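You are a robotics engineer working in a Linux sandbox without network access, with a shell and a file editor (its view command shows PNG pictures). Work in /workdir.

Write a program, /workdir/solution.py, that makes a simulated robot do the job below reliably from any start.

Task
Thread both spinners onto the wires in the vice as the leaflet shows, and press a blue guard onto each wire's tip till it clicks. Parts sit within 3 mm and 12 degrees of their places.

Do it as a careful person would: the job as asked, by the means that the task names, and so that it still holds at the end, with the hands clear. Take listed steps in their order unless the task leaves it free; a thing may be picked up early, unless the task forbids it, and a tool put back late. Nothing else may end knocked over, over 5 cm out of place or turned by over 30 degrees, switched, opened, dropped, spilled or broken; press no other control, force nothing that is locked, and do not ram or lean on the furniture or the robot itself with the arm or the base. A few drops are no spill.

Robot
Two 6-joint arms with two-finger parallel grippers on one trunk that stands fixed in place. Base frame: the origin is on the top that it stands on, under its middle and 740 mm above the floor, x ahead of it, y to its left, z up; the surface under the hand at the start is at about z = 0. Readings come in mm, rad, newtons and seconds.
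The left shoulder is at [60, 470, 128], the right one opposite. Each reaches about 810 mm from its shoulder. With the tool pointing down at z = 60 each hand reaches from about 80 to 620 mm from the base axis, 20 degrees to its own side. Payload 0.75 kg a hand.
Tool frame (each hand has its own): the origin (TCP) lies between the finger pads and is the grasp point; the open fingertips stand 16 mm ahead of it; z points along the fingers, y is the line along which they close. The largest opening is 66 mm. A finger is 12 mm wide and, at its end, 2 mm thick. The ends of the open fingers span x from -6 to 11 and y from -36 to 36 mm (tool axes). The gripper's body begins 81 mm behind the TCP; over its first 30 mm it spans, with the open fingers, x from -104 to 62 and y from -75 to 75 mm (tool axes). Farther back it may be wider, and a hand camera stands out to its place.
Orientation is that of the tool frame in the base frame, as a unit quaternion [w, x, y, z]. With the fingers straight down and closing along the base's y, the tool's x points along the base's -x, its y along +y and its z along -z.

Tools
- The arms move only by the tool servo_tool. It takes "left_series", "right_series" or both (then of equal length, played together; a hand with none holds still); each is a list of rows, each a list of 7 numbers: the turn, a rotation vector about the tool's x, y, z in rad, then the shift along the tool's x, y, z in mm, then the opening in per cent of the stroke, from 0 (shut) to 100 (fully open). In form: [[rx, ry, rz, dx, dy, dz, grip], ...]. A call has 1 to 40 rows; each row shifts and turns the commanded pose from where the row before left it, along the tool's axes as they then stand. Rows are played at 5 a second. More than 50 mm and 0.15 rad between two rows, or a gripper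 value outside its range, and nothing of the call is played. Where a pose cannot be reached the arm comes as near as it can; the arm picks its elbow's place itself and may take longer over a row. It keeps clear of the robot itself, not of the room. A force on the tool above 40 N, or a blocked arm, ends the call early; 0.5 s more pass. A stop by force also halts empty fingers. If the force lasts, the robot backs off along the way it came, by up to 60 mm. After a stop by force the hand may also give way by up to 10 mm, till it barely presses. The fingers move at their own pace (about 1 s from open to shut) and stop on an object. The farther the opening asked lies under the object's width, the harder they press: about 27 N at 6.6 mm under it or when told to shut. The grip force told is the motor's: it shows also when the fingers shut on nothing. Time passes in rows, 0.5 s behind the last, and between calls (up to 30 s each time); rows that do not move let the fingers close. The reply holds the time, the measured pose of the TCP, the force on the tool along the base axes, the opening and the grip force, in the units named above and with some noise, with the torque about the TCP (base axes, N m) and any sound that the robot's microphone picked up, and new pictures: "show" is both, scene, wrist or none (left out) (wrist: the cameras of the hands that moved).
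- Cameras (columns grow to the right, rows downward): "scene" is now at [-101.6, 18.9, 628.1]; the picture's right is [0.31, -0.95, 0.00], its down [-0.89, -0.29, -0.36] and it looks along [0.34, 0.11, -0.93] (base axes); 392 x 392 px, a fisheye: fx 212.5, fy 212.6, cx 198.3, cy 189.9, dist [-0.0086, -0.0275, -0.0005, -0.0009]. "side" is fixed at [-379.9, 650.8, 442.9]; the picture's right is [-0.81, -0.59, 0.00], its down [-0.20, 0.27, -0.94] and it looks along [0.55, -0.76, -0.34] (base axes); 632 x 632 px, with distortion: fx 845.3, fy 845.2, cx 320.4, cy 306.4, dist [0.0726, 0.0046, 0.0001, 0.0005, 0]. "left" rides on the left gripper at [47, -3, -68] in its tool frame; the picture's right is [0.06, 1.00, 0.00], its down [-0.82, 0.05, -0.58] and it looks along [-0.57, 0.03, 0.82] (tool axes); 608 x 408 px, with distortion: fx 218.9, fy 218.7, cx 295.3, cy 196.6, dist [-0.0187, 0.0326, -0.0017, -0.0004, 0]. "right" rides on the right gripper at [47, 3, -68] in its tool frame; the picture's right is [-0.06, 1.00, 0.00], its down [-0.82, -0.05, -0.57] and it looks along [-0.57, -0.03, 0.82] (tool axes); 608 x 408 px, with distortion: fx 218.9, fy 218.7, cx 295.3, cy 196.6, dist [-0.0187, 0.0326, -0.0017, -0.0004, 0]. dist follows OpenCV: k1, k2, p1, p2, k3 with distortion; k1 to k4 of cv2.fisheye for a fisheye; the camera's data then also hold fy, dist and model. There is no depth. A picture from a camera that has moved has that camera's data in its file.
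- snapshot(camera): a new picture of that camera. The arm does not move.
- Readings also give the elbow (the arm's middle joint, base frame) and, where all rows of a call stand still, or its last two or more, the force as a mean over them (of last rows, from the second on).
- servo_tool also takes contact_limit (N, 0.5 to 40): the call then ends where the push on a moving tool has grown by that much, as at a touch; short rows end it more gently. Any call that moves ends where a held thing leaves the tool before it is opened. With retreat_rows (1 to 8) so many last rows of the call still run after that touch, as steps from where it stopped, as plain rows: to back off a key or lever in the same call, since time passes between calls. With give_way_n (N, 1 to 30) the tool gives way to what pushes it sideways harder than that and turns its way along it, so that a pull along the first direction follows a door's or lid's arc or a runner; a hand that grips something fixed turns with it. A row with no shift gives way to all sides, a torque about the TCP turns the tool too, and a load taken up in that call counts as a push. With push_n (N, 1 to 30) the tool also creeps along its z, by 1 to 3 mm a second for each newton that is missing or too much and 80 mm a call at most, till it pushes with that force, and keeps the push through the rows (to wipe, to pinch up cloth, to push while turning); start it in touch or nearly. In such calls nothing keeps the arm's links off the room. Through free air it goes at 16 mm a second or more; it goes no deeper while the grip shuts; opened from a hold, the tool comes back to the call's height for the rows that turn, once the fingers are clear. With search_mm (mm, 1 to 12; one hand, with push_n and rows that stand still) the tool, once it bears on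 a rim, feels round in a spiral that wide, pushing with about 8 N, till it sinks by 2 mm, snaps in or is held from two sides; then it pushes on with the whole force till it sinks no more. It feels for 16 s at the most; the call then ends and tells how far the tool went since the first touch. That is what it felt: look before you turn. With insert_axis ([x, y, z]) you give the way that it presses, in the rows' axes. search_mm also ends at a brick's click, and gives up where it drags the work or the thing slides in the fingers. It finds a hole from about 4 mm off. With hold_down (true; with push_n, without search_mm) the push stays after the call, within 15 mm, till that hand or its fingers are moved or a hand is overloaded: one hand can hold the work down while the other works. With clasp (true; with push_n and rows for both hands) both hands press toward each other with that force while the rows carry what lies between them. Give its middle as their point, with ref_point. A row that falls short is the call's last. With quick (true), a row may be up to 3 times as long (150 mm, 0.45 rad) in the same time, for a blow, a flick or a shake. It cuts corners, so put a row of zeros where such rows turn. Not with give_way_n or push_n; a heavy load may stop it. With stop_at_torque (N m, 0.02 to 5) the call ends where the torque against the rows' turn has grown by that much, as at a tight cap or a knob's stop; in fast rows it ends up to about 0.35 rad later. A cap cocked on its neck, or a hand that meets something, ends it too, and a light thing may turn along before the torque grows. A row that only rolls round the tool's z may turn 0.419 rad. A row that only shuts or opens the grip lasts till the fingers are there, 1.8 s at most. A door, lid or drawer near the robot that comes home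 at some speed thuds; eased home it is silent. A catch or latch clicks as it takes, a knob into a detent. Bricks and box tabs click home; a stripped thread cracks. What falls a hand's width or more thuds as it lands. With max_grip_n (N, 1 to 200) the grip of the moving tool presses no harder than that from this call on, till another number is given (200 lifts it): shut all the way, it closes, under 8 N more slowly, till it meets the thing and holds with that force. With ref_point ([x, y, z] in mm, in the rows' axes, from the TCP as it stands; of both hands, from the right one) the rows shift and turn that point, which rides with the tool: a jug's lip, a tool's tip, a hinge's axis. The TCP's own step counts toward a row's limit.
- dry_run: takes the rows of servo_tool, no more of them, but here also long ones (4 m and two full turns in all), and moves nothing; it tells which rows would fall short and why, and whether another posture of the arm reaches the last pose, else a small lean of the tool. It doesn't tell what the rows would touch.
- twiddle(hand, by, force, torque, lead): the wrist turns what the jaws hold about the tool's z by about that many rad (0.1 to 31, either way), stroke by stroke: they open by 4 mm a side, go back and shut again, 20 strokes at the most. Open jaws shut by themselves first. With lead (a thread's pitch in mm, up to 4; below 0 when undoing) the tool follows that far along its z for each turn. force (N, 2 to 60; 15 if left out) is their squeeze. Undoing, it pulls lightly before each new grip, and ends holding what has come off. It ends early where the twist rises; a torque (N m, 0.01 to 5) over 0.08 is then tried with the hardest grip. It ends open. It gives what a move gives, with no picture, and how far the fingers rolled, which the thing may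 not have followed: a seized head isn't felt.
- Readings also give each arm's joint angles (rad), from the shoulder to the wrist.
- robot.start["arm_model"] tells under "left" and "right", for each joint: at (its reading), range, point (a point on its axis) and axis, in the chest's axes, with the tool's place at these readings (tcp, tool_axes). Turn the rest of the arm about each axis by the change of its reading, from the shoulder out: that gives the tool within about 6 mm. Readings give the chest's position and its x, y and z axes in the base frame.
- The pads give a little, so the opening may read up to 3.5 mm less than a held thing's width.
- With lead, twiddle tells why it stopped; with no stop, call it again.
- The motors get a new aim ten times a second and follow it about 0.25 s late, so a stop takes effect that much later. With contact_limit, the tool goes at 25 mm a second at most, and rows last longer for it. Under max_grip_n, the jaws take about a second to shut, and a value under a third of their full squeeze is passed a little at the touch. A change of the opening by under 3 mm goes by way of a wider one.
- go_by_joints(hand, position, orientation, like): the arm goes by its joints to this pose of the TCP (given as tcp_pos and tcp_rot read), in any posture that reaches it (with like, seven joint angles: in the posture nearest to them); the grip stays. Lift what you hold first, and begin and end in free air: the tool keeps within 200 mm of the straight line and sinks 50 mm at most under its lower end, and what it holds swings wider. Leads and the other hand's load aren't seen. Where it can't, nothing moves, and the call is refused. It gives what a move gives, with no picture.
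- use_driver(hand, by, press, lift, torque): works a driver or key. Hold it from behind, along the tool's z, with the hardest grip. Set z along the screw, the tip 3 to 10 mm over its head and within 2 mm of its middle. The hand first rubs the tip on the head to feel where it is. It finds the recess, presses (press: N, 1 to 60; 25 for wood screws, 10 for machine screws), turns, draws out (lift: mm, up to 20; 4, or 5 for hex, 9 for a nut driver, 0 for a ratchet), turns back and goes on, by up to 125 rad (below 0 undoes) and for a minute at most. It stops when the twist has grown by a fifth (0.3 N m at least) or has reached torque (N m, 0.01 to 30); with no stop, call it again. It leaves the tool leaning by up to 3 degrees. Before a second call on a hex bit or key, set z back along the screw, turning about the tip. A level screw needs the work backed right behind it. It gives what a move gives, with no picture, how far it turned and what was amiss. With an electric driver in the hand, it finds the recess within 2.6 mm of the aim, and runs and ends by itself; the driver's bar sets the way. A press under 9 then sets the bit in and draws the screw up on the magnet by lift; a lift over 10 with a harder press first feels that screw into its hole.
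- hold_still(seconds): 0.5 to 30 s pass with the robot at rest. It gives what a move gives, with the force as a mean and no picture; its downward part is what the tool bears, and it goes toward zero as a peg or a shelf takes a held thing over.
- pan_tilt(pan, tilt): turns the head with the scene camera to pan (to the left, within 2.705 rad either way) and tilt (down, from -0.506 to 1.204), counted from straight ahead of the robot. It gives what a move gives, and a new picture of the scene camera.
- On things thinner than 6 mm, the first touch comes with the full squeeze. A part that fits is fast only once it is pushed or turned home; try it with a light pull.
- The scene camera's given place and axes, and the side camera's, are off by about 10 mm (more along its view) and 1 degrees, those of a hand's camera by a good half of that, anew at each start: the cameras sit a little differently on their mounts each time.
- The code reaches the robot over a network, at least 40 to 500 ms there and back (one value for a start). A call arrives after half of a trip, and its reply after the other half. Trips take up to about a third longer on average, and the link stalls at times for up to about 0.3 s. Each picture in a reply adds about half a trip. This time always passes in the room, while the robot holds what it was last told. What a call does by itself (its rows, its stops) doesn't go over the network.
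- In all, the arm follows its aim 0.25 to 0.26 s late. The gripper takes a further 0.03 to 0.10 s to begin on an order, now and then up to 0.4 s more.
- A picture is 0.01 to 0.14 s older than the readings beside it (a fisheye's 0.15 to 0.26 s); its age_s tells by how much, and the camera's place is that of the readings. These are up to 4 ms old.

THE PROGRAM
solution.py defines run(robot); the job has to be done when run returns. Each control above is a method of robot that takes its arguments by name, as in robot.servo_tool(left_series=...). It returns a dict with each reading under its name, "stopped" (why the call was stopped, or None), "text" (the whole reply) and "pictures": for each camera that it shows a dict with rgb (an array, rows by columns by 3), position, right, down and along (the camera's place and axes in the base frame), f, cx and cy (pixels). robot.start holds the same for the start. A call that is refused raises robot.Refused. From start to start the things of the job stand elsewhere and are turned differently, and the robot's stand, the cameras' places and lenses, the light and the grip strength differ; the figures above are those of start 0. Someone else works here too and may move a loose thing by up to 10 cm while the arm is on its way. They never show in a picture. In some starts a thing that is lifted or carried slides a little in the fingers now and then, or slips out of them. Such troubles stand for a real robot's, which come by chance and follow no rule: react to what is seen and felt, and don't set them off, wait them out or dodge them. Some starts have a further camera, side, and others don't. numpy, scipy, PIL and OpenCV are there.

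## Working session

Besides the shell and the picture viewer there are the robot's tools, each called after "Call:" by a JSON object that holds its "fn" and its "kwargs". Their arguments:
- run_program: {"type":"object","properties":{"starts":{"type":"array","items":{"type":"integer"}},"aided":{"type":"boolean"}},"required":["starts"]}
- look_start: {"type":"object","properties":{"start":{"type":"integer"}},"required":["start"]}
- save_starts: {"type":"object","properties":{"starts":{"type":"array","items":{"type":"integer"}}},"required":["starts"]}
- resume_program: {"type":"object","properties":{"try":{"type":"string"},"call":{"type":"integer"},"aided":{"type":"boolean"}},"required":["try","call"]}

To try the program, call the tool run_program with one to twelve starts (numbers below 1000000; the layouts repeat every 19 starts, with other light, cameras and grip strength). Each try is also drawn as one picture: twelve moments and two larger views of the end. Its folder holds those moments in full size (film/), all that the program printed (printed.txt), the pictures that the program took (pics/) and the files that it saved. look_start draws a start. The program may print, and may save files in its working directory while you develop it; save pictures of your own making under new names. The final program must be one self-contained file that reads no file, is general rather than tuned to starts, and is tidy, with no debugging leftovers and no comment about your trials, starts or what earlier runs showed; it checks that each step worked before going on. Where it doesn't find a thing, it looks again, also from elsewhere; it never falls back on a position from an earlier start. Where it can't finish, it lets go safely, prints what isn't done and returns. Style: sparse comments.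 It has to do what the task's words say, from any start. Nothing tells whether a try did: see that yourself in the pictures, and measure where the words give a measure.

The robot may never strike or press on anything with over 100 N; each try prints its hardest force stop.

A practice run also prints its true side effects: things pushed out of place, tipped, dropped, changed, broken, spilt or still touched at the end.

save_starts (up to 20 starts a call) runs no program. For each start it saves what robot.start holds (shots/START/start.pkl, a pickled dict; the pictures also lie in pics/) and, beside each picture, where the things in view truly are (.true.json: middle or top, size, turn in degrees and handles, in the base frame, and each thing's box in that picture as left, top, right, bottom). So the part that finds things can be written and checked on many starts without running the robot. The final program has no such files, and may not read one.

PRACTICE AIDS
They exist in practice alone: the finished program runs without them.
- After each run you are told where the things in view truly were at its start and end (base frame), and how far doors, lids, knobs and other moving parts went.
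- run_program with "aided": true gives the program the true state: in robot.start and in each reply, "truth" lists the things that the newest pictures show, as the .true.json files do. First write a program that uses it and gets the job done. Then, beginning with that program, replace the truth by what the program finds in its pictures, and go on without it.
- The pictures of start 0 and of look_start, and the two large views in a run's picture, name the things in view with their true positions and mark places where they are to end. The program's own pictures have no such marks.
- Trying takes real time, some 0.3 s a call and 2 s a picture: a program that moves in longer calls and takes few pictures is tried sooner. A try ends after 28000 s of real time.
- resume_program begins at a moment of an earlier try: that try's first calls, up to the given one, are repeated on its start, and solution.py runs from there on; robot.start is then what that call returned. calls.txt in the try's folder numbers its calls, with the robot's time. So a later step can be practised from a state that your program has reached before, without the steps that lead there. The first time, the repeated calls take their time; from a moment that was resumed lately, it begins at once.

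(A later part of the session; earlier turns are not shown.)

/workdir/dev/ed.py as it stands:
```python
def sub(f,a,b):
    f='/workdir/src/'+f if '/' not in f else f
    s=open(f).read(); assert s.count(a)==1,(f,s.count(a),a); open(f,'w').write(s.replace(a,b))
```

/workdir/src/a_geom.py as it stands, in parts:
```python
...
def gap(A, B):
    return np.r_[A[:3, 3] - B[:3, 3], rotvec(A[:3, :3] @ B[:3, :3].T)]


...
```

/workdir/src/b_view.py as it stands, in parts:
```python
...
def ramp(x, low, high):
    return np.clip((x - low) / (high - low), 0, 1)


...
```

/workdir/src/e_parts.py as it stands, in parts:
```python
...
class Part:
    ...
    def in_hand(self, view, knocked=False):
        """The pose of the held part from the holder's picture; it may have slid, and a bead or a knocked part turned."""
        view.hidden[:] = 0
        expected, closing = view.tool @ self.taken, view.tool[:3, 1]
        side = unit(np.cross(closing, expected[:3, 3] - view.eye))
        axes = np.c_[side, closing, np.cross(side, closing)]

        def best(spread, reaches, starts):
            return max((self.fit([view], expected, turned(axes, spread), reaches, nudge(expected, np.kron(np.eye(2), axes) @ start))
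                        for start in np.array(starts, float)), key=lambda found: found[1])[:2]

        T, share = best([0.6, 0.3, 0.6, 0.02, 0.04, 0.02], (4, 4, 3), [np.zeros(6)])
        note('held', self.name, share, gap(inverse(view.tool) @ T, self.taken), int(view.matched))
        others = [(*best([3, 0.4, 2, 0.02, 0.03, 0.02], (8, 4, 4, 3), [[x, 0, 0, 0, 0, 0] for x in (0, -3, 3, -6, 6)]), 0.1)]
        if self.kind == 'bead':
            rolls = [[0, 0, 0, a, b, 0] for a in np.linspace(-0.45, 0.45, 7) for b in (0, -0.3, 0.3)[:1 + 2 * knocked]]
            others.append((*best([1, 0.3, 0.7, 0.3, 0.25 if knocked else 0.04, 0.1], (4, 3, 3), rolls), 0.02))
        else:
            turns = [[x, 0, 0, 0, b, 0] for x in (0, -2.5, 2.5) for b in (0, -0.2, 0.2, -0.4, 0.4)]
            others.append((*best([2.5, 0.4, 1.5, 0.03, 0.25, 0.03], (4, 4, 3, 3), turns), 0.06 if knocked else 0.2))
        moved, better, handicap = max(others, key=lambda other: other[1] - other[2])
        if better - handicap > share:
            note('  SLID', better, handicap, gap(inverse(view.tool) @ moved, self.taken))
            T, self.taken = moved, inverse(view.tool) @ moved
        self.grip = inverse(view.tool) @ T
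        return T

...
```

```bash
cd /workdir && cat src/g_hand.py; cat dev/x3.py dev/x4.py dev/spy.py
```

```text
# Errors of an arm: the pose of its base, the zeros of its joints, the pose of its tool.
DOUBT = np.diag(np.r_[15, 15, 2, 0.005, 0.006, 0.015, 0.01, 0.007, 0.008, 0.03, 0.03, 0.04,
                      0.5, 0.5, 0.7, 0.004, 0.004, 0.004] ** 2)


class Hand:
    """One arm with its gripper and camera; it learns the arm's errors from every picture of the kit."""

    def __init__(self, robot, name, room):
        self.robot, self.name, self.room, self.rng = robot, name, room, np.random.default_rng(1)
        s = 1 if name == 'right' else -1
        self.sign, self.shoulder = np.array([s, 1, 1, s, 1, s]), np.array([60, -470 * s, 128.0])
        self.root = room.base @ frame(p=self.shoulder)
        self.errors, self.doubt = np.zeros(18), DOUBT
        self.mount = self.given_mount = inverse(self.read(robot.start)) @ camera_frame(robot.start['pictures'][name])
        self.rest = backward(frame(tool_axes(np.pi, 0), [210, 100 * s, 140]))
        self.aim, self.drift = self.q + sag(self.q), np.inf
        self.goal, self.lag, self.sense, self.rounds = np.zeros(6), np.zeros(6), np.ones(6), 0
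        self.opening, self.load, self.other = OPEN, None, None

    def read(self, reply):
        w, x, y, z = reply[self.name + '_tcp_rot']
        T = frame(Rotation.from_quat([x, y, z, w]).as_matrix(), reply[self.name + '_tcp_pos'])
        q = np.delete(reply[self.name + '_joint angles'], 2) * self.sign
        weight = 1 / np.array([0.06] * 3 + [0.0008] * 3)
        miss = gap(frame(p=-self.shoulder) @ T, forward(q)) * weight
        self.q = q + np.linalg.lstsq(np.vstack([jacobian(q) * weight[:, None], np.eye(6) / 0.0004]),
                                     np.r_[miss, np.zeros(6)], rcond=None)[0]
        self.width = reply[self.name + '_width']
        return T

    def pose(self, q=None, errors=None):
        q, e = self.q if q is None else q, self.errors if errors is None else errors
        return nudge(self.root, e[:6]) @ forward(q + e[6:12]) @ nudge(np.eye(4), e[12:])

    def posture(self, T):
        e = self.errors
        q = backward(inverse(nudge(self.root, e[:6])) @ T @ inverse(nudge(np.eye(4), e[12:])))
        if q is not None and all(np.all((a > LOW) & (a < HIGH)) for a in (q, q - e[6:12])):
            return q - e[6:12]
        return None

    def balls(self, postures, opening=None):
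        """Centres and radii of spheres that cover the gripper, what it holds, and the arm."""
        axes, elbow, wrist, tcp = links(np.atleast_2d(postures) + self.errors[6:12])
        balls = hand_balls(opening or max(self.width, self.opening))
        if self.load and not opening:
            balls = np.vstack([balls, self.load.balls()])
        t = np.linspace(0, 1, 7)[:, None]
        centres = np.concatenate([tcp[:, None] + balls[:, :3] @ axes[5].transpose(0, 2, 1),
                                  elbow[:, None] * (1 - t) + wrist[:, None] * t,
                                  np.array([[0, 0, 230], [0, -35, 300], [0, 35, 300]]) @ axes[1].transpose(0, 2, 1)], 1)
        return carry(nudge(self.root, self.errors[:6]), centres), np.r_[balls[:, 3], [36] * 10]

    def clearance(self, postures, opening=None, skip=(), alone=False, pad=3):
        """Free room round the arm at each posture; all that is bulkier than the fingers is padded."""
        centres, radii = self.balls(postures, opening)
        radii = radii + pad * (radii > 15)
        free = (self.room.distance(centres, skip) - radii).min(1)
        if not alone:
            theirs, sizes = self.other.balls(self.other.q)
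            free = np.minimum(free, (to_rods(centres, theirs[0], theirs[0], sizes) - radii).min(1))
        folded = np.linalg.norm(centres[:, 3, None] - centres[:, -10:-4], axis=-1).min(1) < 55
        return np.where(folded, -1, free)

    def look(self, picture, q=None):
        """The picture as a view placed by the kit's edges; the arm's errors are learnt on the way."""
        q = self.q if q is None else q
        guess = self.pose(q) @ self.mount
        rates = np.array([gap(self.pose(q, self.errors + 1e-5 * e) @ self.mount, guess) for e in np.eye(18)]).T / 1e-5
        spread = rates @ self.doubt @ rates.T + np.diag(np.array([0.6] * 3 + [0.0025] * 3) ** 2)
        view = self.view(picture, guess, self.width)
        blur = np.sqrt(np.trace(spread[:3, :3])) + 220 * np.sqrt(np.trace(spread[3:, 3:]))
        reaches = [r for r in (44, 30, 16, 8) if r < 2.5 * blur] + [4, 3]
        beads = [p.T[:3, 3] for p in self.room.parts if p.on_peg]
        information, view.matched = locate(view, np.linalg.inv(spread), reaches, beads)
        if view.matched > 30:
            gain = self.doubt @ rates.T
            self.errors = self.errors + gain @ np.linalg.solve(spread, gap(view.T, guess))
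            self.doubt = self.doubt - gain @ np.linalg.solve(np.eye(6) + information @ spread, information) @ gain.T
        view.tool = view.T @ inverse(self.mount)
        view.slack = self.pose(q) @ inverse(view.tool)
        keep(T=view.T, tool=view.tool, q=q, hand=self.name, width=self.width, matched=view.matched, load=self.load and (self.load.name, self.load.grip), sum=int(np.sum(picture['rgb'], dtype=np.int64)))
        return view

    def view(self, picture, T, opening):
        view = View(picture, T)
        for side in (-1, 1):
            for piece in finger(side, opening):
                view.paint(view.hidden, carry(T @ inverse(self.mount), piece), 2)
        return view

    def probe(self):
        """A view that serves to try out what the open hand's camera would see."""
        return self.view(self.robot.start['pictures'][self.name], self.mount, OPEN)

    def snap(self):
        return self.look(self.play([], show=True)['pictures'][self.name])

    def play(self, postures, show=False, wait=0):
        """Command the postures one after the other; gives the last reply."""
        poses = [forward(q) for q in stride([self.aim, *postures])]
        steps = [inverse(a) @ b for a, b in zip(poses, poses[1:])] + [np.eye(4)] * (wait + show)
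        rows = [[*rotvec(T[:3, :3]).tolist(), *T[:3, 3].tolist(), float(100 * self.opening / OPEN)] for T in steps]
        self.drift += len(rows)
        while rows:
            last = {'show': 'wrist'} if show and len(rows) <= 40 else {}
            reply = self.robot.servo_tool(**{self.name + '_series': rows[:40]}, **last)
            rows = rows[40:]
            self.heed(reply)
        self.aim = postures[-1] if len(postures) else self.aim
        return reply

    def heed(self, reply):
        self.read(reply)
        self.other.read(reply)
        self.room.sounds += re.findall(r'\b(snap|pop)\b', reply['text'])
        faults = [reply['stopped']] if reply['stopped'] else re.findall('.*(?:out of reach|leant on).*', reply['text'])
        if faults:
            self.aim, self.drift = self.q + sag(self.q), np.inf
            raise Trouble(faults[0])

    def resync(self):
        """Make the commanded pose known again, by ordering the arm to where it is."""
        T = forward(self.aim)
        x, y, z, w = Rotation.from_matrix(T[:3, :3]).as_quat().tolist()
        with suppress(self.robot.Refused):
            self.heed(self.robot.go_by_joints(hand=self.name, position=(T[:3, 3] + self.shoulder).tolist(),
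                                              orientation=[w, x, y, z], like=np.insert(self.aim * self.sign, 2, 0).tolist()))
            self.drift = 0

    def lifted(self, q, height=250):
        T = self.pose(q)
        for rise in np.linspace(max(height - T[2, 3], 0), 0, 8):
            above = self.posture(frame(p=rise * EZ) @ T)
            if above is not None:
                return above
        return q

    def route(self, start, goal, margin, rounds):
        """Postures that lead from start to goal through free air, by plain ways or two random trees; else None."""
        ends, tips = self.clearance([start, goal]), links(np.array([start, goal]))[3]

        def follow(*way):
            path = stride(way, 0.35)
            room = (ends - 1.5 + 0.2 * np.linalg.norm(links(path)[3][:, None] - tips, axis=2)).min(1)
            blocked = np.r_[self.clearance(path) < np.minimum(margin, room), True]
            return path[max(np.argmax(blocked) - 1, 0)], blocked.sum() == 1

        def grow(tree, target):
            branch = tree[np.argmin([np.abs(way[-1] - target) @ LEVERS for way in tree])]
            reached, free = follow(branch[-1], target)
            tree.append(branch + [reached if free else (branch[-1] + 3 * reached) / 4])
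            return free

        a, b = self.lifted(start), self.lifted(goal)
        low_a, low_b = (self.lifted(q, self.pose(q)[2, 3] + 50) for q in (start, goal))
        for via in ([], [low_b], [low_a], [low_a, low_b], [b], [a], [a, b], [a, self.rest, b]):
            if follow(start, *via, goal)[1]:
                return [start, *via, goal]
        trees, known = ([[start]], [[goal]]), np.array([start, a, goal, b, self.rest])
        for i in range(rounds):
            grow(trees[i % 2], np.clip(self.rng.dirichlet([0.4] * 5) @ known + self.rng.normal(0, 0.35, 6), LOW, HIGH))
            if grow(trees[1 - i % 2], trees[i % 2][-1][-1]):
                ahead, way = trees[0][-1][1:] + trees[1][-1][-2::-1], [start]
                while ahead:
                    skip = next(j for j in reversed(range(len(ahead))) if j == 0 or follow(way[-1], ahead[j])[1])
                    way, ahead = way + [ahead[skip]], ahead[skip + 1:]
                return way
        return None

    def travel(self, goal, show=False, margin=18):
        if self.drift == np.inf or self.drift > 400 and not self.load and self.clearance(self.q)[0] > 20:
            self.resync()
        start = self.aim - sag(self.aim)
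        way = self.route(start, goal, margin, 0)
        if goal is not self.rest and (way is None or self.clearance(goal)[0] < margin) and self.other.park():
            way = None
        way = way or self.route(start, goal, margin, 150) or self.route(start, goal, margin / 2, 400)
        if way is None:
            raise Trouble('no free way for the %s arm' % self.name)
        path = stride(way)
        tight = self.clearance(path) < 12
        path = np.vstack([np.linspace(path[i], path[i + 1], 2 + 2 * tight[i:i + 2].any())[1:] for i in range(len(path) - 1)])
        reply = self.play([q + sag(q) for q in path], show)
        return self.look(reply['pictures'][self.name]) if show else reply

    def park(self):
        return np.abs(self.q - self.rest).max() > 0.1 and self.travel(self.rest)

    def reachable(self, T):
        q = self.posture(T)
        if q is None:
            raise Trouble('out of reach of the %s arm' % self.name)
        return q

    def approach(self, target, up, tolerance, tries=7):
        """Come down onto a pose, again and again, till the command allows for the joints' friction."""
        goal = self.reachable(target)
        way = goal - self.reachable(frame(p=16 * up) @ target)
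        if np.abs(goal - self.goal).max() > 0.03:
            self.sense, self.lag, self.rounds = np.where(way < 0, -1, 1), np.zeros(6), 0
        self.goal, drag = goal, self.sense * FRICTION
        for _ in range(tries):
            end = goal + sag(goal) + self.lag + drag
            top = end - self.sense * np.maximum(way * self.sense, 0.012) - 2 * drag
            self.play([(self.aim + top) / 2, top, *(top + t * (end - top) for t in (0, 0.45, 0.72, 0.87, 0.95, 1))], wait=1)
            miss = (self.pose() - target)[:3, 3]
            note('approach', miss, 1e3 * (goal - self.q))
            if across(miss, up) < tolerance and abs(miss @ up) < 1.5 + tolerance:
                return
            self.rounds += 1
            self.lag = self.lag + max(0.9 / self.rounds, 0.4) * np.clip(goal - self.q, -0.025, 0.025)
        if np.linalg.norm(miss) > 8:
            raise Trouble('the %s arm is held back' % self.name)

    def glide(self, shift, step=4.0, show=False, wait=0):
        """Go on in a straight line from where the last approach or glide ended."""
        start, count = self.pose(self.goal), int(np.linalg.norm(shift) / step) + 1
        path = np.array([self.reachable(frame(p=shift * t) @ start) for t in np.linspace(0, 1, count + 1)])
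        sense = np.clip(np.gradient(path, axis=0) * count / np.linalg.norm(shift) / 0.0003, -1, 1)
        bias = sense * FRICTION + np.maximum(sense * self.sense, 0) * self.lag
        self.goal = path[-1]
        return self.play([q + sag(q) + b for q, b in zip(path, bias)], show, wait)

    def grip(self, opening, push=0.0):
        """Move the fingers, with the joints' commands in the middle of their friction but for a share of their push."""
        easy = self.q + sag(self.q)
        self.play([easy + push * (self.aim - easy)])
        self.opening = opening
        self.play([], wait=1)
        self.goal, self.lag = self.q, np.zeros(6)

    def rise(self, height):
        """Go straight up from where the hand is, as far toward that height as the arm reaches."""
        self.goal, self.lag = self.q, np.zeros(6)
        shift = self.pose(self.lifted(self.q, height))[2, 3] - self.pose()[2, 3]
        if shift > 2:
            self.glide(shift * EZ, 8)

    def vantage(self, point, slope, distance, seen_from=()):
        """A posture near the present one from which the open hand's camera sees a point, `slope` off the vertical."""
        options = []
        for azimuth in np.arange(0, 360, 20) * DEG:
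            ray = rot(EZ * azimuth) @ rot(EY * slope) @ EZ
            alike = np.array([unit(eye - point) @ ray for eye in seen_from])
            if np.any(alike > 0.93):
                continue
            again = 3 * ramp(alike, 0.6, 1).sum()
            for turn, tilt in ((0, 0), (0, 0.35), (0.5, 0.2), (-0.5, 0.2), (np.pi, 0)):
                R = tool_axes(azimuth + turn, 0.85 + slope if turn == np.pi else 0.6 - slope + tilt)
                q = self.posture(frame(R, point + distance * ray - R @ self.mount[:3, 3]))
                if q is not None:
                    options.append((np.abs(q - self.q) @ LEVERS + again + abs(turn) % np.pi + tilt, q, ray))
        for _, q, ray in sorted(options, key=lambda option: option[0]):
            sight_line = point + np.linspace(25, distance, 20)[:, None] * ray
            if self.clearance(q, OPEN, alone=True)[0] > 14 and self.room.distance(sight_line).min() > 4:
                return q
        return None


def sag(q):
    """What a command needs on top of a posture to bear the arm's weight."""
    return np.array([0, -3.4e-5 * np.hypot(*links(q)[2][:2]), -0.009, 0, 0, 0])


plain_run = run


def run(robot):
    import traceback
    try:
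        plain_run(Spy(robot))
        note('END')
    except Exception:
        note('CRASH', traceback.format_exc())
        print(traceback.format_exc()[-600:])


class GiveUp(Exception):
    pass


def inject(robot):
    rng = np.random.default_rng(int(abs(sum(robot.start['right_tcp_pos'])) * 10))
    drops = set(rng.choice(17, 2, replace=False).tolist()); moves = set(rng.choice(17, 1).tolist()); done = set(); fails = [0]
    pick, thread, press, straighten, search = Job.pick, Job.thread, Job.press, Job.straighten, Job.search

    def my_thread(job, hand, part, wire, R, low):
        i = job.parts.index(part)
        if i in drops:
            drops.remove(i)
            goal = hand.reachable(wire.at(wire.tip[2] + part.shape.half + 35, R) @ inverse(squared(part.grip, part.shape.half)))
            way = hand.route(hand.aim - sag(hand.aim), goal, 18, 300)
            if way is not None:
                path = stride(way); k = int(rng.integers(1, len(path)))
                hand.play([q + sag(q) for q in path[1:k + 1]]); hand.opening = hand.width + 8; hand.play([], wait=2); hand.opening = 0; hand.play([], wait=2)
                note('INJECT drop', part.name, hand.pose()[:3, 3]); raise Trouble('dropped the %s' % part.name)
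        if i in moves:
            moves.remove(i); note('INJECT set_down', part.name); return job.set_down(hand, part)
        if part.shape.wings and part not in done:
            done.add(part)
            for a in rng.permutation([-1.2, -0.6, -0.3, 0.3, 0.6, 1.2]):
                R2 = rot(EZ * a) @ R; qs = [hand.posture(wire.at(z, R2) @ inverse(part.grip)) for z in (low, wire.tip[2], wire.tip[2] + 42)]
                if all(q is not None for q in qs) and hand.clearance(qs, hand.width + 10, [wire, part, *wire.stack], alone=True).min() > 6:
                    note('INJECT askew', part.name, np.degrees(a)); R = R2; break
        return thread(job, hand, part, wire, R, low)

    def my_press(job, hand, part):
        if 'press' not in done and rng.random() < 0.6:
            done.add('press'); note('INJECT no press'); return
        return press(job, hand, part)

    def my_straighten(job, part, wire):
        if not job.missing() or rng.random() < 0.5:
            note('STRAIGHTEN', part.name); return straighten(job, part, wire)

    def my_search(job, part, attempt):
        if attempt > 4: raise GiveUp(part.name)
        search(job, part, attempt)
    Job.thread, Job.press, Job.straighten, Job.search = my_thread, my_press, my_straighten, my_search


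plain_run = run


def run(robot):
    import traceback
    try:
        spy = Spy(robot); inject(spy); plain_run(spy)
        note('END')
    except Exception:
        note('CRASH', traceback.format_exc())
        print(traceback.format_exc()[-300:])


import os, pickle, time
NOTES = open('notes.txt', 'w')
SPY = []


def note(*a):
    f = lambda x: np.array2string(np.asarray(x), precision=2, suppress_small=True, separator=' ', max_line_width=200) if isinstance(x, np.ndarray) else '%.2f' % x if isinstance(x, (float, np.floating)) else '[' + ' '.join(map(f, x)) + ']' if isinstance(x, (list, tuple)) else str(x)
    NOTES.write('%d t%.0f ' % (SPY[0].n - 1, SPY[0].t) + ' '.join(map(f, a)).replace('  ', ' ').replace('  ', ' ') + '\n'); NOTES.flush()


def keep(**kw):
    pickle.dump(dict(kw, n=SPY[0].n - 1), SPY[0].extra); SPY[0].extra.flush()


class Spy:
    def __init__(self, robot):
        self.robot, self.Refused, self.start = robot, robot.Refused, robot.start
        self.file = open('log.pkl', 'wb'); self.extra = open('extra.pkl', 'wb'); self.n = 0; self.t = 0; SPY.append(self)
        self.keep('start', {}, robot.start)

    def keep(self, name, kw, r):
        r = dict(r); pics = {}; self.t = r.get('t', self.t)
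        for c, p in r.get('pictures', {}).items():
            pics[c] = dict(p, rgb=None, sum=int(np.asarray(p['rgb'], np.int64).sum()))
        r['pictures'] = pics
        pickle.dump(dict(r, name=name, kw=kw, n=self.n), self.file); self.file.flush(); self.n += 1
        if r.get('stopped') or 'heard' in r.get('text', ''): note('!!', r.get('stopped'), [l for l in r['text'].split('\n') if 'heard' in l])

    def __getattr__(self, name):
        def call(**kw):
            r = getattr(self.robot, name)(**kw); self.keep(name, kw, r); return r
        return call
```

```bash
cd /workdir && cat dev/be7.py dev/be8.py dev/h.py; ls runs | tail -30; df -h /workdir | tail -1
```

```text
from dev.ti import *
H=pickle.load(open('data/heldb.pkl','rb')); rng=np.random.default_rng(0)
tt=lambda d:min(d['truth']['tilt'],180-d['truth']['tilt'])
H=[d for d in H if rng.random()<(.35 if tt(d)<6 or tt(d)>50 else 1)]
AX=[(0,0)]+[(t,a) for t,n in ((8,6),(16,12),(26,16),(38,20),(54,24),(67,24),(79,24)) for a in np.arange(n)*360/n]+[(90,a) for a in np.arange(12)*15]
RS=[rot(EZ*a*DEG)@rot(EY*t*DEG) for t,a in AX]; tl=np.array([t for t,a in AX])
def job(d):
    p=Part(d['load'][0]); p.grip=d['load'][1]; v=mk(d); v.hidden[:]=0; return p.bore_scores(v,(d['tool']@p.grip)[:3,3],RS)
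if __name__=='__main__':
    from multiprocessing import Pool
    cv2.setNumThreads(1); G=Pool(2).map(job,H); pickle.dump((H,G),open('data/heldg.pkl','wb'))
    for black in (0,1):
        for lo,hi in ((0,6),(6,30),(30,50),(50,91)):
            S=[(d,s) for d,s in zip(H,G) if lo<=tt(d)<hi and ('black' in d['load'][0])==black]
            e=np.array([abs(tl[np.argmax(s)]-tt(d)) for d,s in S]); gain=np.array([s.max()-s[0] for d,s in S])
            if len(S): print('black' if black else 'colour',lo,hi,len(S),'err pct',np.percentile(e,[50,80,90,97]),'gain over upright',np.percentile(gain,[3,10,50,90,97,100]))
from dev.be7 import *
import dev.h as hh
def shading(view, middle, bores, rad=5.3, extra=(), sig=.5, log=False, pw=1, face_r=3.9, hole_r=3.2, nh=2, irls=0, c0=.05):
    sight_line = unit(view.eye - middle)
    side = unit(np.cross(sight_line, view.T[:3, 0]))
    axes, grid = np.array([side, np.cross(sight_line, side), sight_line]), np.linspace(-8, 8, 49)
    x, y = np.meshgrid(grid, grid)
    ball = np.dstack([x, y, np.sqrt(np.maximum(BALL ** 2 - x * x - y * y, 0))])
    ground = [wave(k * np.arctan2(y, x)) for k in range(nh) for wave in (np.cos, np.sin)]
    blur = np.exp(-.5 * (grid[::2, None] - grid) ** 2/sig**2); blur/=blur[12].sum()
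    pixels = view.project(middle + ball[::2, ::2, :2] @ axes[:2])
    used = (np.hypot(x, y)[::2, ::2] < rad) & view.shows(pixels)
    colours, scores = sample(view.rgb, pixels)[used] + 12, np.zeros(len(bores))
    weight = 1 / colours.mean(1, keepdims=True)
    if log: colours=np.log(colours); weight=weight*0+1
    for i, bore in enumerate(bores @ axes.T if used.sum() > 100 else []):
        bore = bore * np.copysign(1, bore[2])
        height = ball @ bore
        face, floor = (np.linalg.norm(ball - ((height - z) / max(bore[2], 1e-3))[..., None] * EZ - z * bore, axis=2) for z in (5, 3.5))
        body, hole = (ball[..., 2] > 0) & np.where(height > 5, face < 3.9, height > -5), (height > 5) & (face < hole_r)
        normal = np.where(height > 5, bore[:, None, None], ball.transpose(2, 0, 1) / BALL); nx,ny,nz=normal
        ex=[]
        if 'face' in extra: ex+=[body*(height>5)]
        if 'cone' in extra: ex+=[hole*(x-5*bore[0])/3,hole*(y-5*bore[1])/3]
        if 'sq' in extra: ex+=[body*nx*ny,body*(nx*nx-ny*ny),body*nz*nz]
        if 'thru' in extra: ex+=[hole&(floor<1.75)&(np.linalg.norm(ball - ((height +3.5) / max(bore[2], 1e-3))[..., None] * EZ + 3.5 * bore, axis=2)<1.75)]
        terms = blur @ np.array([body, *(body * normal), hole, hole & (floor < 1.75), x / 6, y / 6, *(~body * ground),*ex]) @ blur.T
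        rim = terms[0] * (1 - terms[0])
        terms[6:8] *= rim
        A = np.vstack([terms[:, used], rim[used]]).T * weight
        factors = np.linalg.solve(A.T @ A + 0.01 * weight.mean() ** 2 * np.eye(A.shape[1]), A.T @ (colours * weight))
        if irls:
            t=colours*weight
            for _ in range(irls):
                r=np.abs(t-A@factors).mean(1,keepdims=True); w=1/(1+(r/c0)**2)
                factors=np.linalg.solve(A.T@(A*w)+0.01*weight.mean()**2*w.mean()*np.eye(A.shape[1]),A.T@(t*w))
            scores[i]=-.5*np.log(c0**2+np.abs(t-A@factors).mean(1)**2).mean(); continue
        scores[i] = -np.log((np.abs(colours * weight - A @ factors)**pw).mean())/pw
    return scores
H=[d for d in H if d['truth']['p'][2]>185 or d['run'][:3]=='021'][::2]
def job(a):
    d=H[a[0]]; p=Part(d['load'][0]); p.grip=d['load'][1]; v=mk(d); v.hidden[:]=0; kw=dict(a[1]); c=(d['tool']@p.grip)[:3,3]
    if kw.pop('own',0): return shading(v,c,np.array(RS)[:,:,2],**kw)
    hh.bead_shading=lambda *b:shading(*b,**kw); return p.bore_scores(v,c,RS)
Bs=pickle.load(open('data/beadf.pkl','rb'))[0]
def job2(a):
    d=Bs[a[0]]; hh.bead_shading=lambda *b:shading(*b,**a[1]); return sum(Part(d['name']).bore_scores(mk(w),d['truth']['p'],RS) for w in d['views'])
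if __name__=='__main__':
    from multiprocessing import Pool
    cv2.setNumThreads(1)
    for kw in eval(sys.argv[1]):
        G=Pool(2).map(job,[(i,kw) for i in range(len(H))]); o=str(kw)+'\n    '; pickle.dump((H,G),open('data/heldg.pkl','wb'))
        for black in (0,1):
            for lo,hi in ((0,6),(6,50),(50,91)):
                S=[(d,s) for d,s in zip(H,G) if lo<=tt(d)<hi and ('black' in d['load'][0])==black]
                e=np.array([abs(tl[np.argmax(s)]-tt(d)) for d,s in S]); o+='%s%d: %d/%d m%.0f | '%('cb'[black],lo,(e>15).sum(),len(e),np.median(e))
        G=Pool(2).map(job2,[(i,kw) for i in range(len(Bs))]); mg=np.sort([s[abs(tl-tt(d))<20].max()-s[abs(tl-tt(d))>=30].max() for d,s in zip(Bs,G)])
        print(o,mg[:7],flush=True)
import sys,glob,os,pickle,time
sys.path.insert(0,'/workdir/dev')
from logs import *
for f in sorted(glob.glob('/workdir/src/*.py')): exec(compile(open(f).read(),f,'exec'),globals())
note=lambda *a:None; keep=lambda **k:None
np.set_printoptions(precision=2,suppress=True,linewidth=170)
CS=(3,4,8,9,12,13,14,16)
def kit0(L):
    X0=[t['centre'][0] for t in L[0]['truth'] if t['name']=='white bead'][0]; return frame(p=[X0-23,-51,0])
def crop(im,c,r):
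    im=cv2.copyMakeBorder(im,2*r,2*r,2*r,2*r,0); x,y=np.clip(np.round(c).astype(int),-r,np.array(im.shape[1::-1])-3*r)+2*r; return im[y-r:y+r,x-r:x+r]
def views(): return pickle.load(open('/workdir/data/views.pkl','rb'))
def mkview(d):
    v=View(pic(d['pic']),d['T'])
    for side in (-1,1):
        for P in finger(side,d['w']): v.paint(v.hidden,carry(v.T@inverse(d['M']),P),2)
    return v
def aim(v,p,half=16,n=128,up=None):
    """perspective-free patch looking at p, z up"""
    z=unit(p-v.eye); x=unit(np.cross(z,EZ if up is None else up)); y=np.cross(z,x); g=np.linspace(-half,half,n)
    uv=v.project(p+g[None,:,None]*x+g[:,None,None]*y).astype(np.float32)
    return np.clip(cv2.remap(v.rgb,uv,None,cv2.INTER_CUBIC),0,255).astype(np.uint8)
019_start72
019_start73
019_start74
019_start75
021_start100
021_start102
021_start103
021_start105
021_start108
021_start113
021_start96
021_start97
022_start114
022_start115
022_start117
022_start118
022_start121
022_start123
022_start125
022_start129
023_start133
023_start135
023_start138
023_start139
023_start141
023_start143
023_start145
023_start147
023_start149
023_start150
/dev/vda        252G  5.3G   76G   7% /
```

```bash
cd /workdir && cat src/j_plan.py src/i_find.py src/f_room.py
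```

```text
class Grasp:
    """A way to take a resting part. `axes` are the tool's in the part's frame, `held` the same once the fingers
    have squared it, with the part right way up for the wire."""

    def __init__(self, part, axes, held, gape, aside):
        self.choice, T, shape = (axes, held, gape, aside), part.T, part.shape
        R = T[:3, :3] @ axes
        self.width = np.ptp(shape.vertices @ held[:, 1] if abs(held[0, 1]) > 0.5 else shape.pieces[0] @ held[:, 1])
        self.opening = min(self.width + gape, OPEN)
        self.up = unit(EZ - R[2, 1] * R[:, 1])
        self.tool = frame(R, T[:3, 3] - R @ (PINCH + aside * EX))
        tips = carry(self.tool, [(x, y * (self.opening + 3) / 2, FINGERTIP) for x in (-1.6, 8.3) for y in (-1, 0, 1)])
        self.short = max(0, *(floor_at(tip) + 1.5 - tip[2] for tip in tips))
        self.tool[:3, 3] += self.short * self.up
        self.grip = frame(held.T, carry(inverse(self.tool), T[:3, 3]) * [1, 0, 1])
        self.hover = (carry(T, shape.pieces[0]) @ self.up).max() - (tips @ self.up).min() - self.short + 3
        self.threads = abs(held[2, 1]) < 0.1
        slant, lean = np.arctan2(R[2, 0], -R[2, 2]), np.arctan2(held[2, 0], -held[2, 2])
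        squaring = np.arccos(min(abs(axes[:, 1] @ held[:, 1]), 1)) * shape.wings
        self.failures = sum(ramp(np.trace(R.T @ failed), 2, 3) for failed in part.failed_grasps)
        self.cost = ((slant - 0.2) ** 2 + 0.5 * (lean - 0.35) ** 2 * self.threads + 0.1 * self.short + 2 * abs(R[2, 1])
                     + 3 * squaring + 3 * (self.width > 30) + 0.3 * (14 - gape) + abs(aside) + self.failures)

    def at(self, height):
        return frame(p=height * self.up) @ self.tool


def grasps(part, asides):
    shape, R = part.shape, part.T[:3, :3]
    level = np.arctan2(R[2, 1], R[2, 0]) if not shape.wings and abs(R[2, 2]) < 0.99 else 0
    choices = []
    for heading in level + np.arange(0, 360, 90 if shape.wings else 15) * DEG:
        for lean in np.arange(-144, 145, 8) * DEG:
            held = tool_axes(heading, lean)
            by_hub = shape.wings and abs(held[1, 1]) > 0.5
            for held in [held, rot(EX * np.pi / 2) @ held][:1 + by_hub]:
                for flip in (0, np.pi)[:2 - shape.polar]:
                    for roll in (0, -0.2, 0.2, -0.4, 0.4)[:5 if by_hub else 1]:
                        axes = rot((EX if shape.wings else rot(EZ * level)[:, 1]) * (flip + roll)) @ held
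                        if R[2] @ axes[:, 2] < -0.72 and abs(R[2] @ axes[:, 1]) < (0.45 if shape.wings else 0.14):
                            choices.append((axes, held))
    if not shape.wings and abs(R[2, 2]) < 0.99:
        for heading in np.arctan2(R[1, 2], R[0, 2]) + np.arange(90, 450, 15 if part.kind == 'bead' else 180) * DEG:
            choices += [(R.T @ tool_axes(heading, lean),) * 2 for lean in np.arange(-40, 41, 10) * DEG]
    found = [Grasp(part, axes, held, gape, aside) for axes, held in choices for gape in (14, 8) for aside in asides]
    return sorted((grasp for grasp in found if grasp.short < 4.5 and grasp.failures < 1.9), key=lambda grasp: grasp.cost)


def strain(postures):
    """A cost for coming near the joints' limits."""
    return (ramp(np.minimum(postures - LOW, HIGH - postures), 0.3, 0) ** 2).sum(-1).max()


def pick_cost(hand, part, grasp):
    postures = []
    for height in (0, 5, grasp.hover, grasp.hover + 18, grasp.hover + 40):
        postures.append(hand.posture(grasp.at(height)))
        if postures[-1] is None:
            return np.inf
    bare = hand.clearance(postures, grasp.opening, [part], alone=True, pad=-3)
    if bare[0] < 0.3 or bare[1:].min() < 2:
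        return np.inf
    free = hand.clearance(postures, grasp.opening, [part], alone=True)
    tight = 2 * ramp(free[1], 6, 2) + 2 * ramp(free[2:].min(), 14, 2) ** 2 + 0.6 * max(-free.min(), 0)
    return grasp.cost + strain(np.array(postures)) + tight


def thread_ways(hand, part, grip, width, wire):
    """Ways to bring a held part down a wire, as (cost, the part's axes, height of its middle when it is let go)."""
    shape, ways = part.shape, []
    # With the camera too far below the fingers, it would not see the kit.
    if abs(grip[1, 2]) > 0.55 or np.arctan2(grip[0, 2], -grip[2, 2]) < -0.75:
        return ways
    grip = squared(grip, shape.half)
    seat = wire.seat(part) + {'guard': -2, 'blade': 1}.get(part.kind, 4)
    heights = np.r_[wire.tip[2] + shape.half + np.array([35, 4]), np.linspace(wire.tip[2] - shape.half - 6, seat, 12)]
    if part.kind == 'guard' or seat > heights[2]:
        heights = np.r_[heights[:2], seat]
    bulk = hand_balls(width)
    bulk = bulk[bulk[:, 1] == 0]
    for yaw in np.arange(90, 450, 180 if shape.wings else 15) * DEG:
        postures = []
        for z in heights:
            tool = wire.at(z, rot(EZ * yaw)) @ inverse(grip)
            q = hand.posture(tool)
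            if q is None or (to_rods(carry(tool, bulk[:, :3]), *map(np.array, zip(*wire.rods()))) - bulk[:, 3]).min() < 8:
                break
            postures.append(q)
        if len(postures) >= 3:
            free = hand.clearance(postures, width + 10, [wire, part, *wire.stack], alone=True)
            count = int(np.argmin(np.r_[free, 0] > 6))
            if count == len(heights) or count >= 3 and not shape.wings:
                fall = heights[count - 1] - seat
                cost = strain(np.array(postures[:count])) + ramp(free[:count].min(), 25, 6) ** 2 + (fall / 60) ** 2
                ways.append((cost, rot(EZ * yaw), heights[count - 1]))
    return sorted(ways, key=lambda way: way[0])


def choose(hands, part, wire):
    """The cheapest hand and grasp that take the part from where it lies onto the wire (with no wire: anywhere)."""
    best, onward = (np.inf, None, None), {}
    for grasp in grasps(part, (0,) if wire else (0, -3, 3)):
        for hand in hands:
            key = hand, tuple(np.round(grasp.choice[1][2], 2)), grasp.width > 30
            if grasp.cost + onward.get(key, 0) >= best[0] or wire and not grasp.threads:
                continue
            cost = pick_cost(hand, part, grasp)
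            if wire and cost < best[0] and key not in onward:
                ways = thread_ways(hand, part, grasp.grip, grasp.width, wire)
                onward[key] = ways[0][0] if ways else np.inf
            if cost + onward.get(key, 0) < best[0]:
                best = cost + onward.get(key, 0), hand, grasp
    return best[1:]


def choose_turn(hands, part, goal):
    """The cheapest hand and grasp that suit a blade on its wire both as it lies and at the goal."""
    best, start = (np.inf, None, None), part.T
    for grasp in grasps(part, (0,)):
        for hand in hands:
            cost = pick_cost(hand, part, grasp) if 2 * grasp.cost < best[0] else np.inf
            if cost < best[0]:
                part.T = goal
                after = Grasp(part, *grasp.choice)
                cost, part.T = cost + pick_cost(hand, part, after), start
                if cost < best[0] and np.abs(hand.posture(after.tool) - hand.posture(grasp.tool)).max() < 2.5:
                    best = cost, hand, grasp
    return best[1:]


def best_views(views, point, count):
    rated = sorted(((sight(view, point[None])[0], i) for i, view in enumerate(views)), reverse=True)
    return [views[i] for quality, i in rated[:count] if quality > 0.25 * rated[0][0] > 0]


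def from_above(views, points, measure):
    """Mean over the views of something measured on their pictures of a level grid."""
    total, weight = 0, 0.15
    for view in views:
        shown = cv2.resize(sight(view, points[::3, ::3].reshape(-1, 3)).reshape(points[::3, ::3].shape[:2]), points.shape[1::-1])
        if shown.any():
            total, weight = total + shown * measure(np.log(sample(view.rgb, view.project(points)) + 12)), weight + shown
    return np.float32(total / weight + np.zeros(points.shape[:2]))


def find_leaflet(views):
    """The foot of the leaflet as u = a + b v."""
    u, v = np.mgrid[140:245:1.0, -200:170:2.0]
    rise = from_above(views, np.dstack([u, v, 0 * u + 2]), lambda c: np.clip(np.gradient(c[..., 0], axis=0), -0.06, 0.06))
    lines = np.mgrid[155:230:1.0, -0.07:0.071:0.005].reshape(2, -1).T
    score = sample(rise, np.dstack(np.broadcast_arrays(np.arange(u.shape[1]), lines @ [np.ones(u.shape[1]), v[0]] - 140))).mean(1)
    return lines[np.argmax(score)] if score.max() > 0.012 else None


def oddness(colour):
    coarse = np.clip((colour - 2.4) * 78, 0, 255).astype(np.uint8)
    return np.sqrt(np.minimum(np.linalg.norm(np.float32(coarse) - cv2.medianBlur(coarse, 19), axis=-1) / 78, 0.6))


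def spots(views, room, on_vice):
    """Places where something small lies, each with how plain it is and the best middle and heading for a blade."""
    cell, corner = 1.5, room.bench()[0] - 10
    u, v = np.mgrid[corner[0]:230:cell, corner[1]:460:cell]
    points = np.dstack([u, v, 0 * u + (VICE_TOP + 7 if on_vice else 11)])
    odd = cv2.GaussianBlur(from_above(views, points, oddness) ** 2, (0, 0), 2)
    odd -= np.maximum(*(median_filter(odd, size) for size in ((1, 71), (71, 1))))
    for place in [*PEGS, *(p.T[:2, 3] for p in room.parts if p.T is not None)]:
        odd *= ramp(np.hypot(u - place[0], v - place[1]), 4, 9)
    peaks = (odd == cv2.dilate(odd, np.ones((9, 9)))) & (odd > 0.1)
    peaks &= (u < room.leaflet[0] + room.leaflet[1] * v - 7) | (abs(v + 12) > 245)
    peaks &= on_vice == (to_box(points[..., :2], *VICE) == 0)
    peaks[peaks] = room.distance(points[peaks] + 12 * EZ, fixed=True) > 4
    bars = np.mgrid[-15:16:3, -15:16:3, 0:np.pi:np.pi / 12].reshape(3, -1).T
    along = np.linspace(-22, 22, 12)[:, None] * np.c_[np.cos(bars[:, 2]), np.sin(bars[:, 2])][:, None]
    for place, plain in sorted(zip(points[peaks], odd[peaks]), key=lambda peak: -peak[1])[:40]:
        cover = sample(odd, ((place[:2] + bars[:, None, :2] + along - corner) / cell)[..., ::-1])
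        yield place, plain, bars[np.argmax(np.sqrt(np.maximum(cover, 0)).mean(1))] + [*place[:2], 0]


def award(claims, room, wanted):
    """Give each wanted part the best pose claimed for its name where no other part lies."""
    for _, name, T, views in sorted(claims, key=lambda claim: -claim[0]):
        part = next((p for p in wanted if p.name == name and p.T is None), None)
        rods = [rod for p in room.parts if p.T is not None for rod in p.rods()]
        if part and not (rods and to_rods(T[None, :3, 3], *map(np.array, zip(*rods)))[0] < 4):
            part.T, part.views, part.last_seen, part.inspected = T, views, T[:3, 3], False


def find_beads(views, room, wanted):
    beads, claims = [part for part in wanted if part.kind == 'bead' and part.T is None], []
    for u, v in PEGS:
        place = frame(p=[u, v, BEAD_Z])
        near = best_views(views, place[:3, 3], 4)
        for part in {part.name: part for part in beads}.values():
            if near and part.takes(part.tint(near, place)):
                share = part.fit(near, place, [1, 1, 0.3, 0.01, 0.01, 0.01], (4, 3))[1]
                claims += [(share, part.name, place, near)] * int(share > 0.28)
    award(claims, room, beads)
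    for part in beads:
        part.on_peg = part.T is not None


def find_parts(views, room, wanted):
    find_beads(views, room, wanted)
    kinds, claims = {part.name: part for part in wanted if part.T is None}.values(), []
    for place, plain, bar in [*spots(views, room, False), *spots(views, room, True)]:
        near = best_views(views, place, 4)
        colour = Part('white bead').tint(near, frame(p=place))
        for part in kinds:
            shape = part.shape
            middle, headings = (bar, bar[2:]) if shape.wings else (place, np.arange(4) * np.pi / 4)
            starts = [shape.resting(R, middle) for R in shape.attitudes(headings)]
            if near and (part.takes(colour) or part.takes(part.tint(near, starts[0]))):
                T, share = part.rest(near, starts, (7, 4, 3))
                if share > 0.33 and share + plain > 0.56 and part.matches(near, T):
                    doubt = 0.25 * ramp(sum(sight(view, place[None])[0] for view in near), 1.5, 0.3)
                    doubt += 0.12 * sum(np.linalg.norm(T[:3, 3] - wrong) < 12 for wrong in part.not_at)
                    claims.append((share + min(plain, 0.25) + 0.2 * shape.wings - doubt, part.name, T, near))
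    award(claims, room, wanted)


def to_rods(points, a, b, radius):
    """Distance from each point to the nearest of some capsules."""
    d = b - a
    length = (d * d).sum(-1) + 1e-9
    along = points @ d.T - (a * d).sum(-1)
    t = np.clip(along / length, 0, 1)
    square = (points * points).sum(-1)[..., None] - 2 * points @ a.T + (a * a).sum(-1) - t * (2 * along - t * length)
    return (np.sqrt(np.maximum(square, 0)) - radius).min(-1)


def to_box(points, low, high):
    return np.linalg.norm(points - np.clip(points, low, high), axis=-1)


def floor_at(point):
    if np.all((point[:2] > VICE[0]) & (point[:2] < VICE[1])):
        return VICE_TOP + 1
    return BOARD_TOP if np.all(np.abs(point[:2]) < BOARD) else 0


def askew(T):
    """How far a blade is turned from lying along the vice."""
    return heading_of(T) % np.pi - np.pi / 2


class Wire:
    def __init__(self, name):
        self.name, self.tip, self.stack = name, WIRES[name], []

    def seat(self, part):
        """The height of the part's middle when it is in its place."""
        below = self.stack[:self.stack.index(part)] if part in self.stack else self.stack
        return self.tip[2] if part.kind == 'guard' else COLLET_TOP + sum(2 * p.shape.half for p in below) + part.shape.half

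    def at(self, z, R=np.eye(3)):
        return frame(R, [*self.tip[:2], z])

    def rods(self):
        return [(self.at(60)[:3, 3], self.tip - EZ, 1.2)]


class Room:
    """What the arms must keep clear of, in the kit's frame."""

    def __init__(self, base, parts):
        self.base, self.parts, self.wires = base, parts, [Wire(name) for name in WIRES]
        self.leaflet, self.sounds = np.array([160.0, 0.0]), []

    def clicked(self):
        """A guard snaps as it takes and pops as it is pulled off."""
        return self.sounds[-1:] == ['snap']

    def bench(self):
        """Two corners of the area where parts may lie."""
        return np.array([[self.base[0, 3] - 170, -450], [225, 450]])

    def rods(self, skip, fixed):
        rods = [([u, v, 9], [u, v, 13], 4.5) for u, v in PEGS] + [([u, v, 9], [u, v, 25], 1) for u, v in PEGS]
        rods += [([u, v, 38], [u, v, 56], 10.5) for u, v, _ in WIRES.values()]
        mast = ((0, 0, 0), (0, 0, 28), 54), ((0, 0, 40), (0, 0, 84), 35), ((0, 0, 90), (-125, 0, 600), 20)
        columns = [((x, y, 38), (60, y, 42), r) for y in (-470, 470) for x, r in ((60, 126), (-80, 65))]
        rods += [(carry(self.base, a), carry(self.base, b), r) for a, b, r in (*mast, *columns)]
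        things = self.wires + [part for part in self.parts if part.T is not None and not fixed]
        rods += [rod for thing in things if thing not in skip for rod in thing.rods()]
        return [np.array(column, float) for column in zip(*rods)]

    def distance(self, points, skip=(), fixed=False):
        u, v, z = np.moveaxis(points, -1, 0)
        ahead = self.leaflet[0] + self.leaflet[1] * v - u
        boxes = (([*-BOARD, -9], [*BOARD, BOARD_TOP]), ([*VICE[0], 0], [*VICE[1], VICE_TOP + 1]),
                 ([185, -620, 0], [500, -262, 100]), ([185, 232, 0], [500, 620, 85]),
                 ([50, -620, 0], [175, -465, 40]), ([55, 445, 0], [175, 620, 40]))
        return np.min([z, v + 600, 480 - u, 640 - z, to_rods(points, *self.rods(skip, fixed)),
                       *(to_box(points, *box) for box in boxes),
                       np.max([0.89 * ahead + 0.45 * z, z - 270, v - 220, -245 - v], 0)], 0)
```

```bash
cd /workdir && python3 - <<'E'
import sys; sys.path.insert(0,'dev')
from ed import sub
sub('src/e_parts.py',"""            others.append((*best([1, 0.3, 0.7, 0.3, 0.25 if knocked else 0.04, 0.1], (4, 3, 3), rolls), 0.02))
""","""            rolled, fit = best([1, 0.3, 0.7, 0.3, 0.25 if knocked else 0.04, 0.1], (4, 3, 3), rolls)
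            others.append((rolled, fit, 0.02 + 0.1 * (not knocked) * ramp(np.linalg.norm(gap(rolled, expected)[3:]), 0.3, 0.8)))
""")
E
grep -h TROUBLE runs/023_*/notes.txt runs/019_*/notes.txt runs/018_*/notes.txt | cut -d' ' -f3- | sort | uniq -c | sort -rn | head -30; cat src/a_geom.py | head -75
```

```text
     32 TROUBLE the brass blade is nowhere to be seen
     21 TROUBLE no free way for the right arm
     19 TROUBLE there is no free place for the silver blade
      3 TROUBLE the brass body is no longer where it was
      3 TROUBLE the black bead missed the wire
      2 TROUBLE the yellow bead missed the wire
      2 TROUBLE the blue guard did not click
      1 TROUBLE the silver body missed the wire
      1 TROUBLE the silver body is no longer where it was
      1 TROUBLE the brass blade is no longer where it was
      1 TROUBLE the blue guard is no longer where it was
      1 TROUBLE stopped in row 21 (right hand): the held thing left the tool; the commanded pose is now the measured one
"""Thread two fishing spinners on the wires of the vice and cap them with the blue guards."""
import re
from contextlib import contextmanager, suppress

import cv2
import numpy as np
from scipy.ndimage import median_filter
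from scipy.spatial.transform import Rotation

EX, EY, EZ = np.eye(3)
DEG = np.pi / 180


class Trouble(Exception):
    """A step that didn't work and has to be planned anew."""


def rot(v):
    return cv2.Rodrigues(np.asarray(v, float))[0]


def rotvec(R):
    return Rotation.from_matrix(R).as_rotvec()


def unit(v):
    v = np.asarray(v, float)
    return v / (np.linalg.norm(v, axis=-1, keepdims=True) + 1e-12)


def across(vector, up=EZ):
    return np.linalg.norm(vector - (vector @ up) * up)


def frame(R=np.eye(3), p=(0, 0, 0)):
    T = np.eye(4)
    T[:3, :3], T[:3, 3] = R, p
    return T


def inverse(T):
    return frame(T[:3, :3].T, -T[:3, :3].T @ T[:3, 3])


def carry(T, points):
    return np.asarray(points, float) @ T[:3, :3].T + T[:3, 3]


def nudge(T, d):
    """T shifted by d[:3] and turned about its own origin by d[3:], both in the outer axes."""
    return frame(rot(d[3:6]) @ T[:3, :3], T[:3, 3] + d[:3])


def gap(A, B):
    return np.r_[A[:3, 3] - B[:3, 3], rotvec(A[:3, :3] @ B[:3, :3].T)]


def turned(R, spread):
    """Covariance of a pose whose spreads are given along the axes R."""
    both = np.kron(np.eye(2), R)
    return both @ np.diag(np.square(spread)) @ both.T


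def heading_of(T):
    return np.arctan2(T[1, 0], T[0, 0])


def tool_axes(heading, lean):
    """Tool pointing down with its camera toward `heading`; a positive lean lifts the camera's side."""
    return rot(EZ * heading) @ rot(-EY * lean) @ np.diag([1.0, -1.0, -1.0])
```

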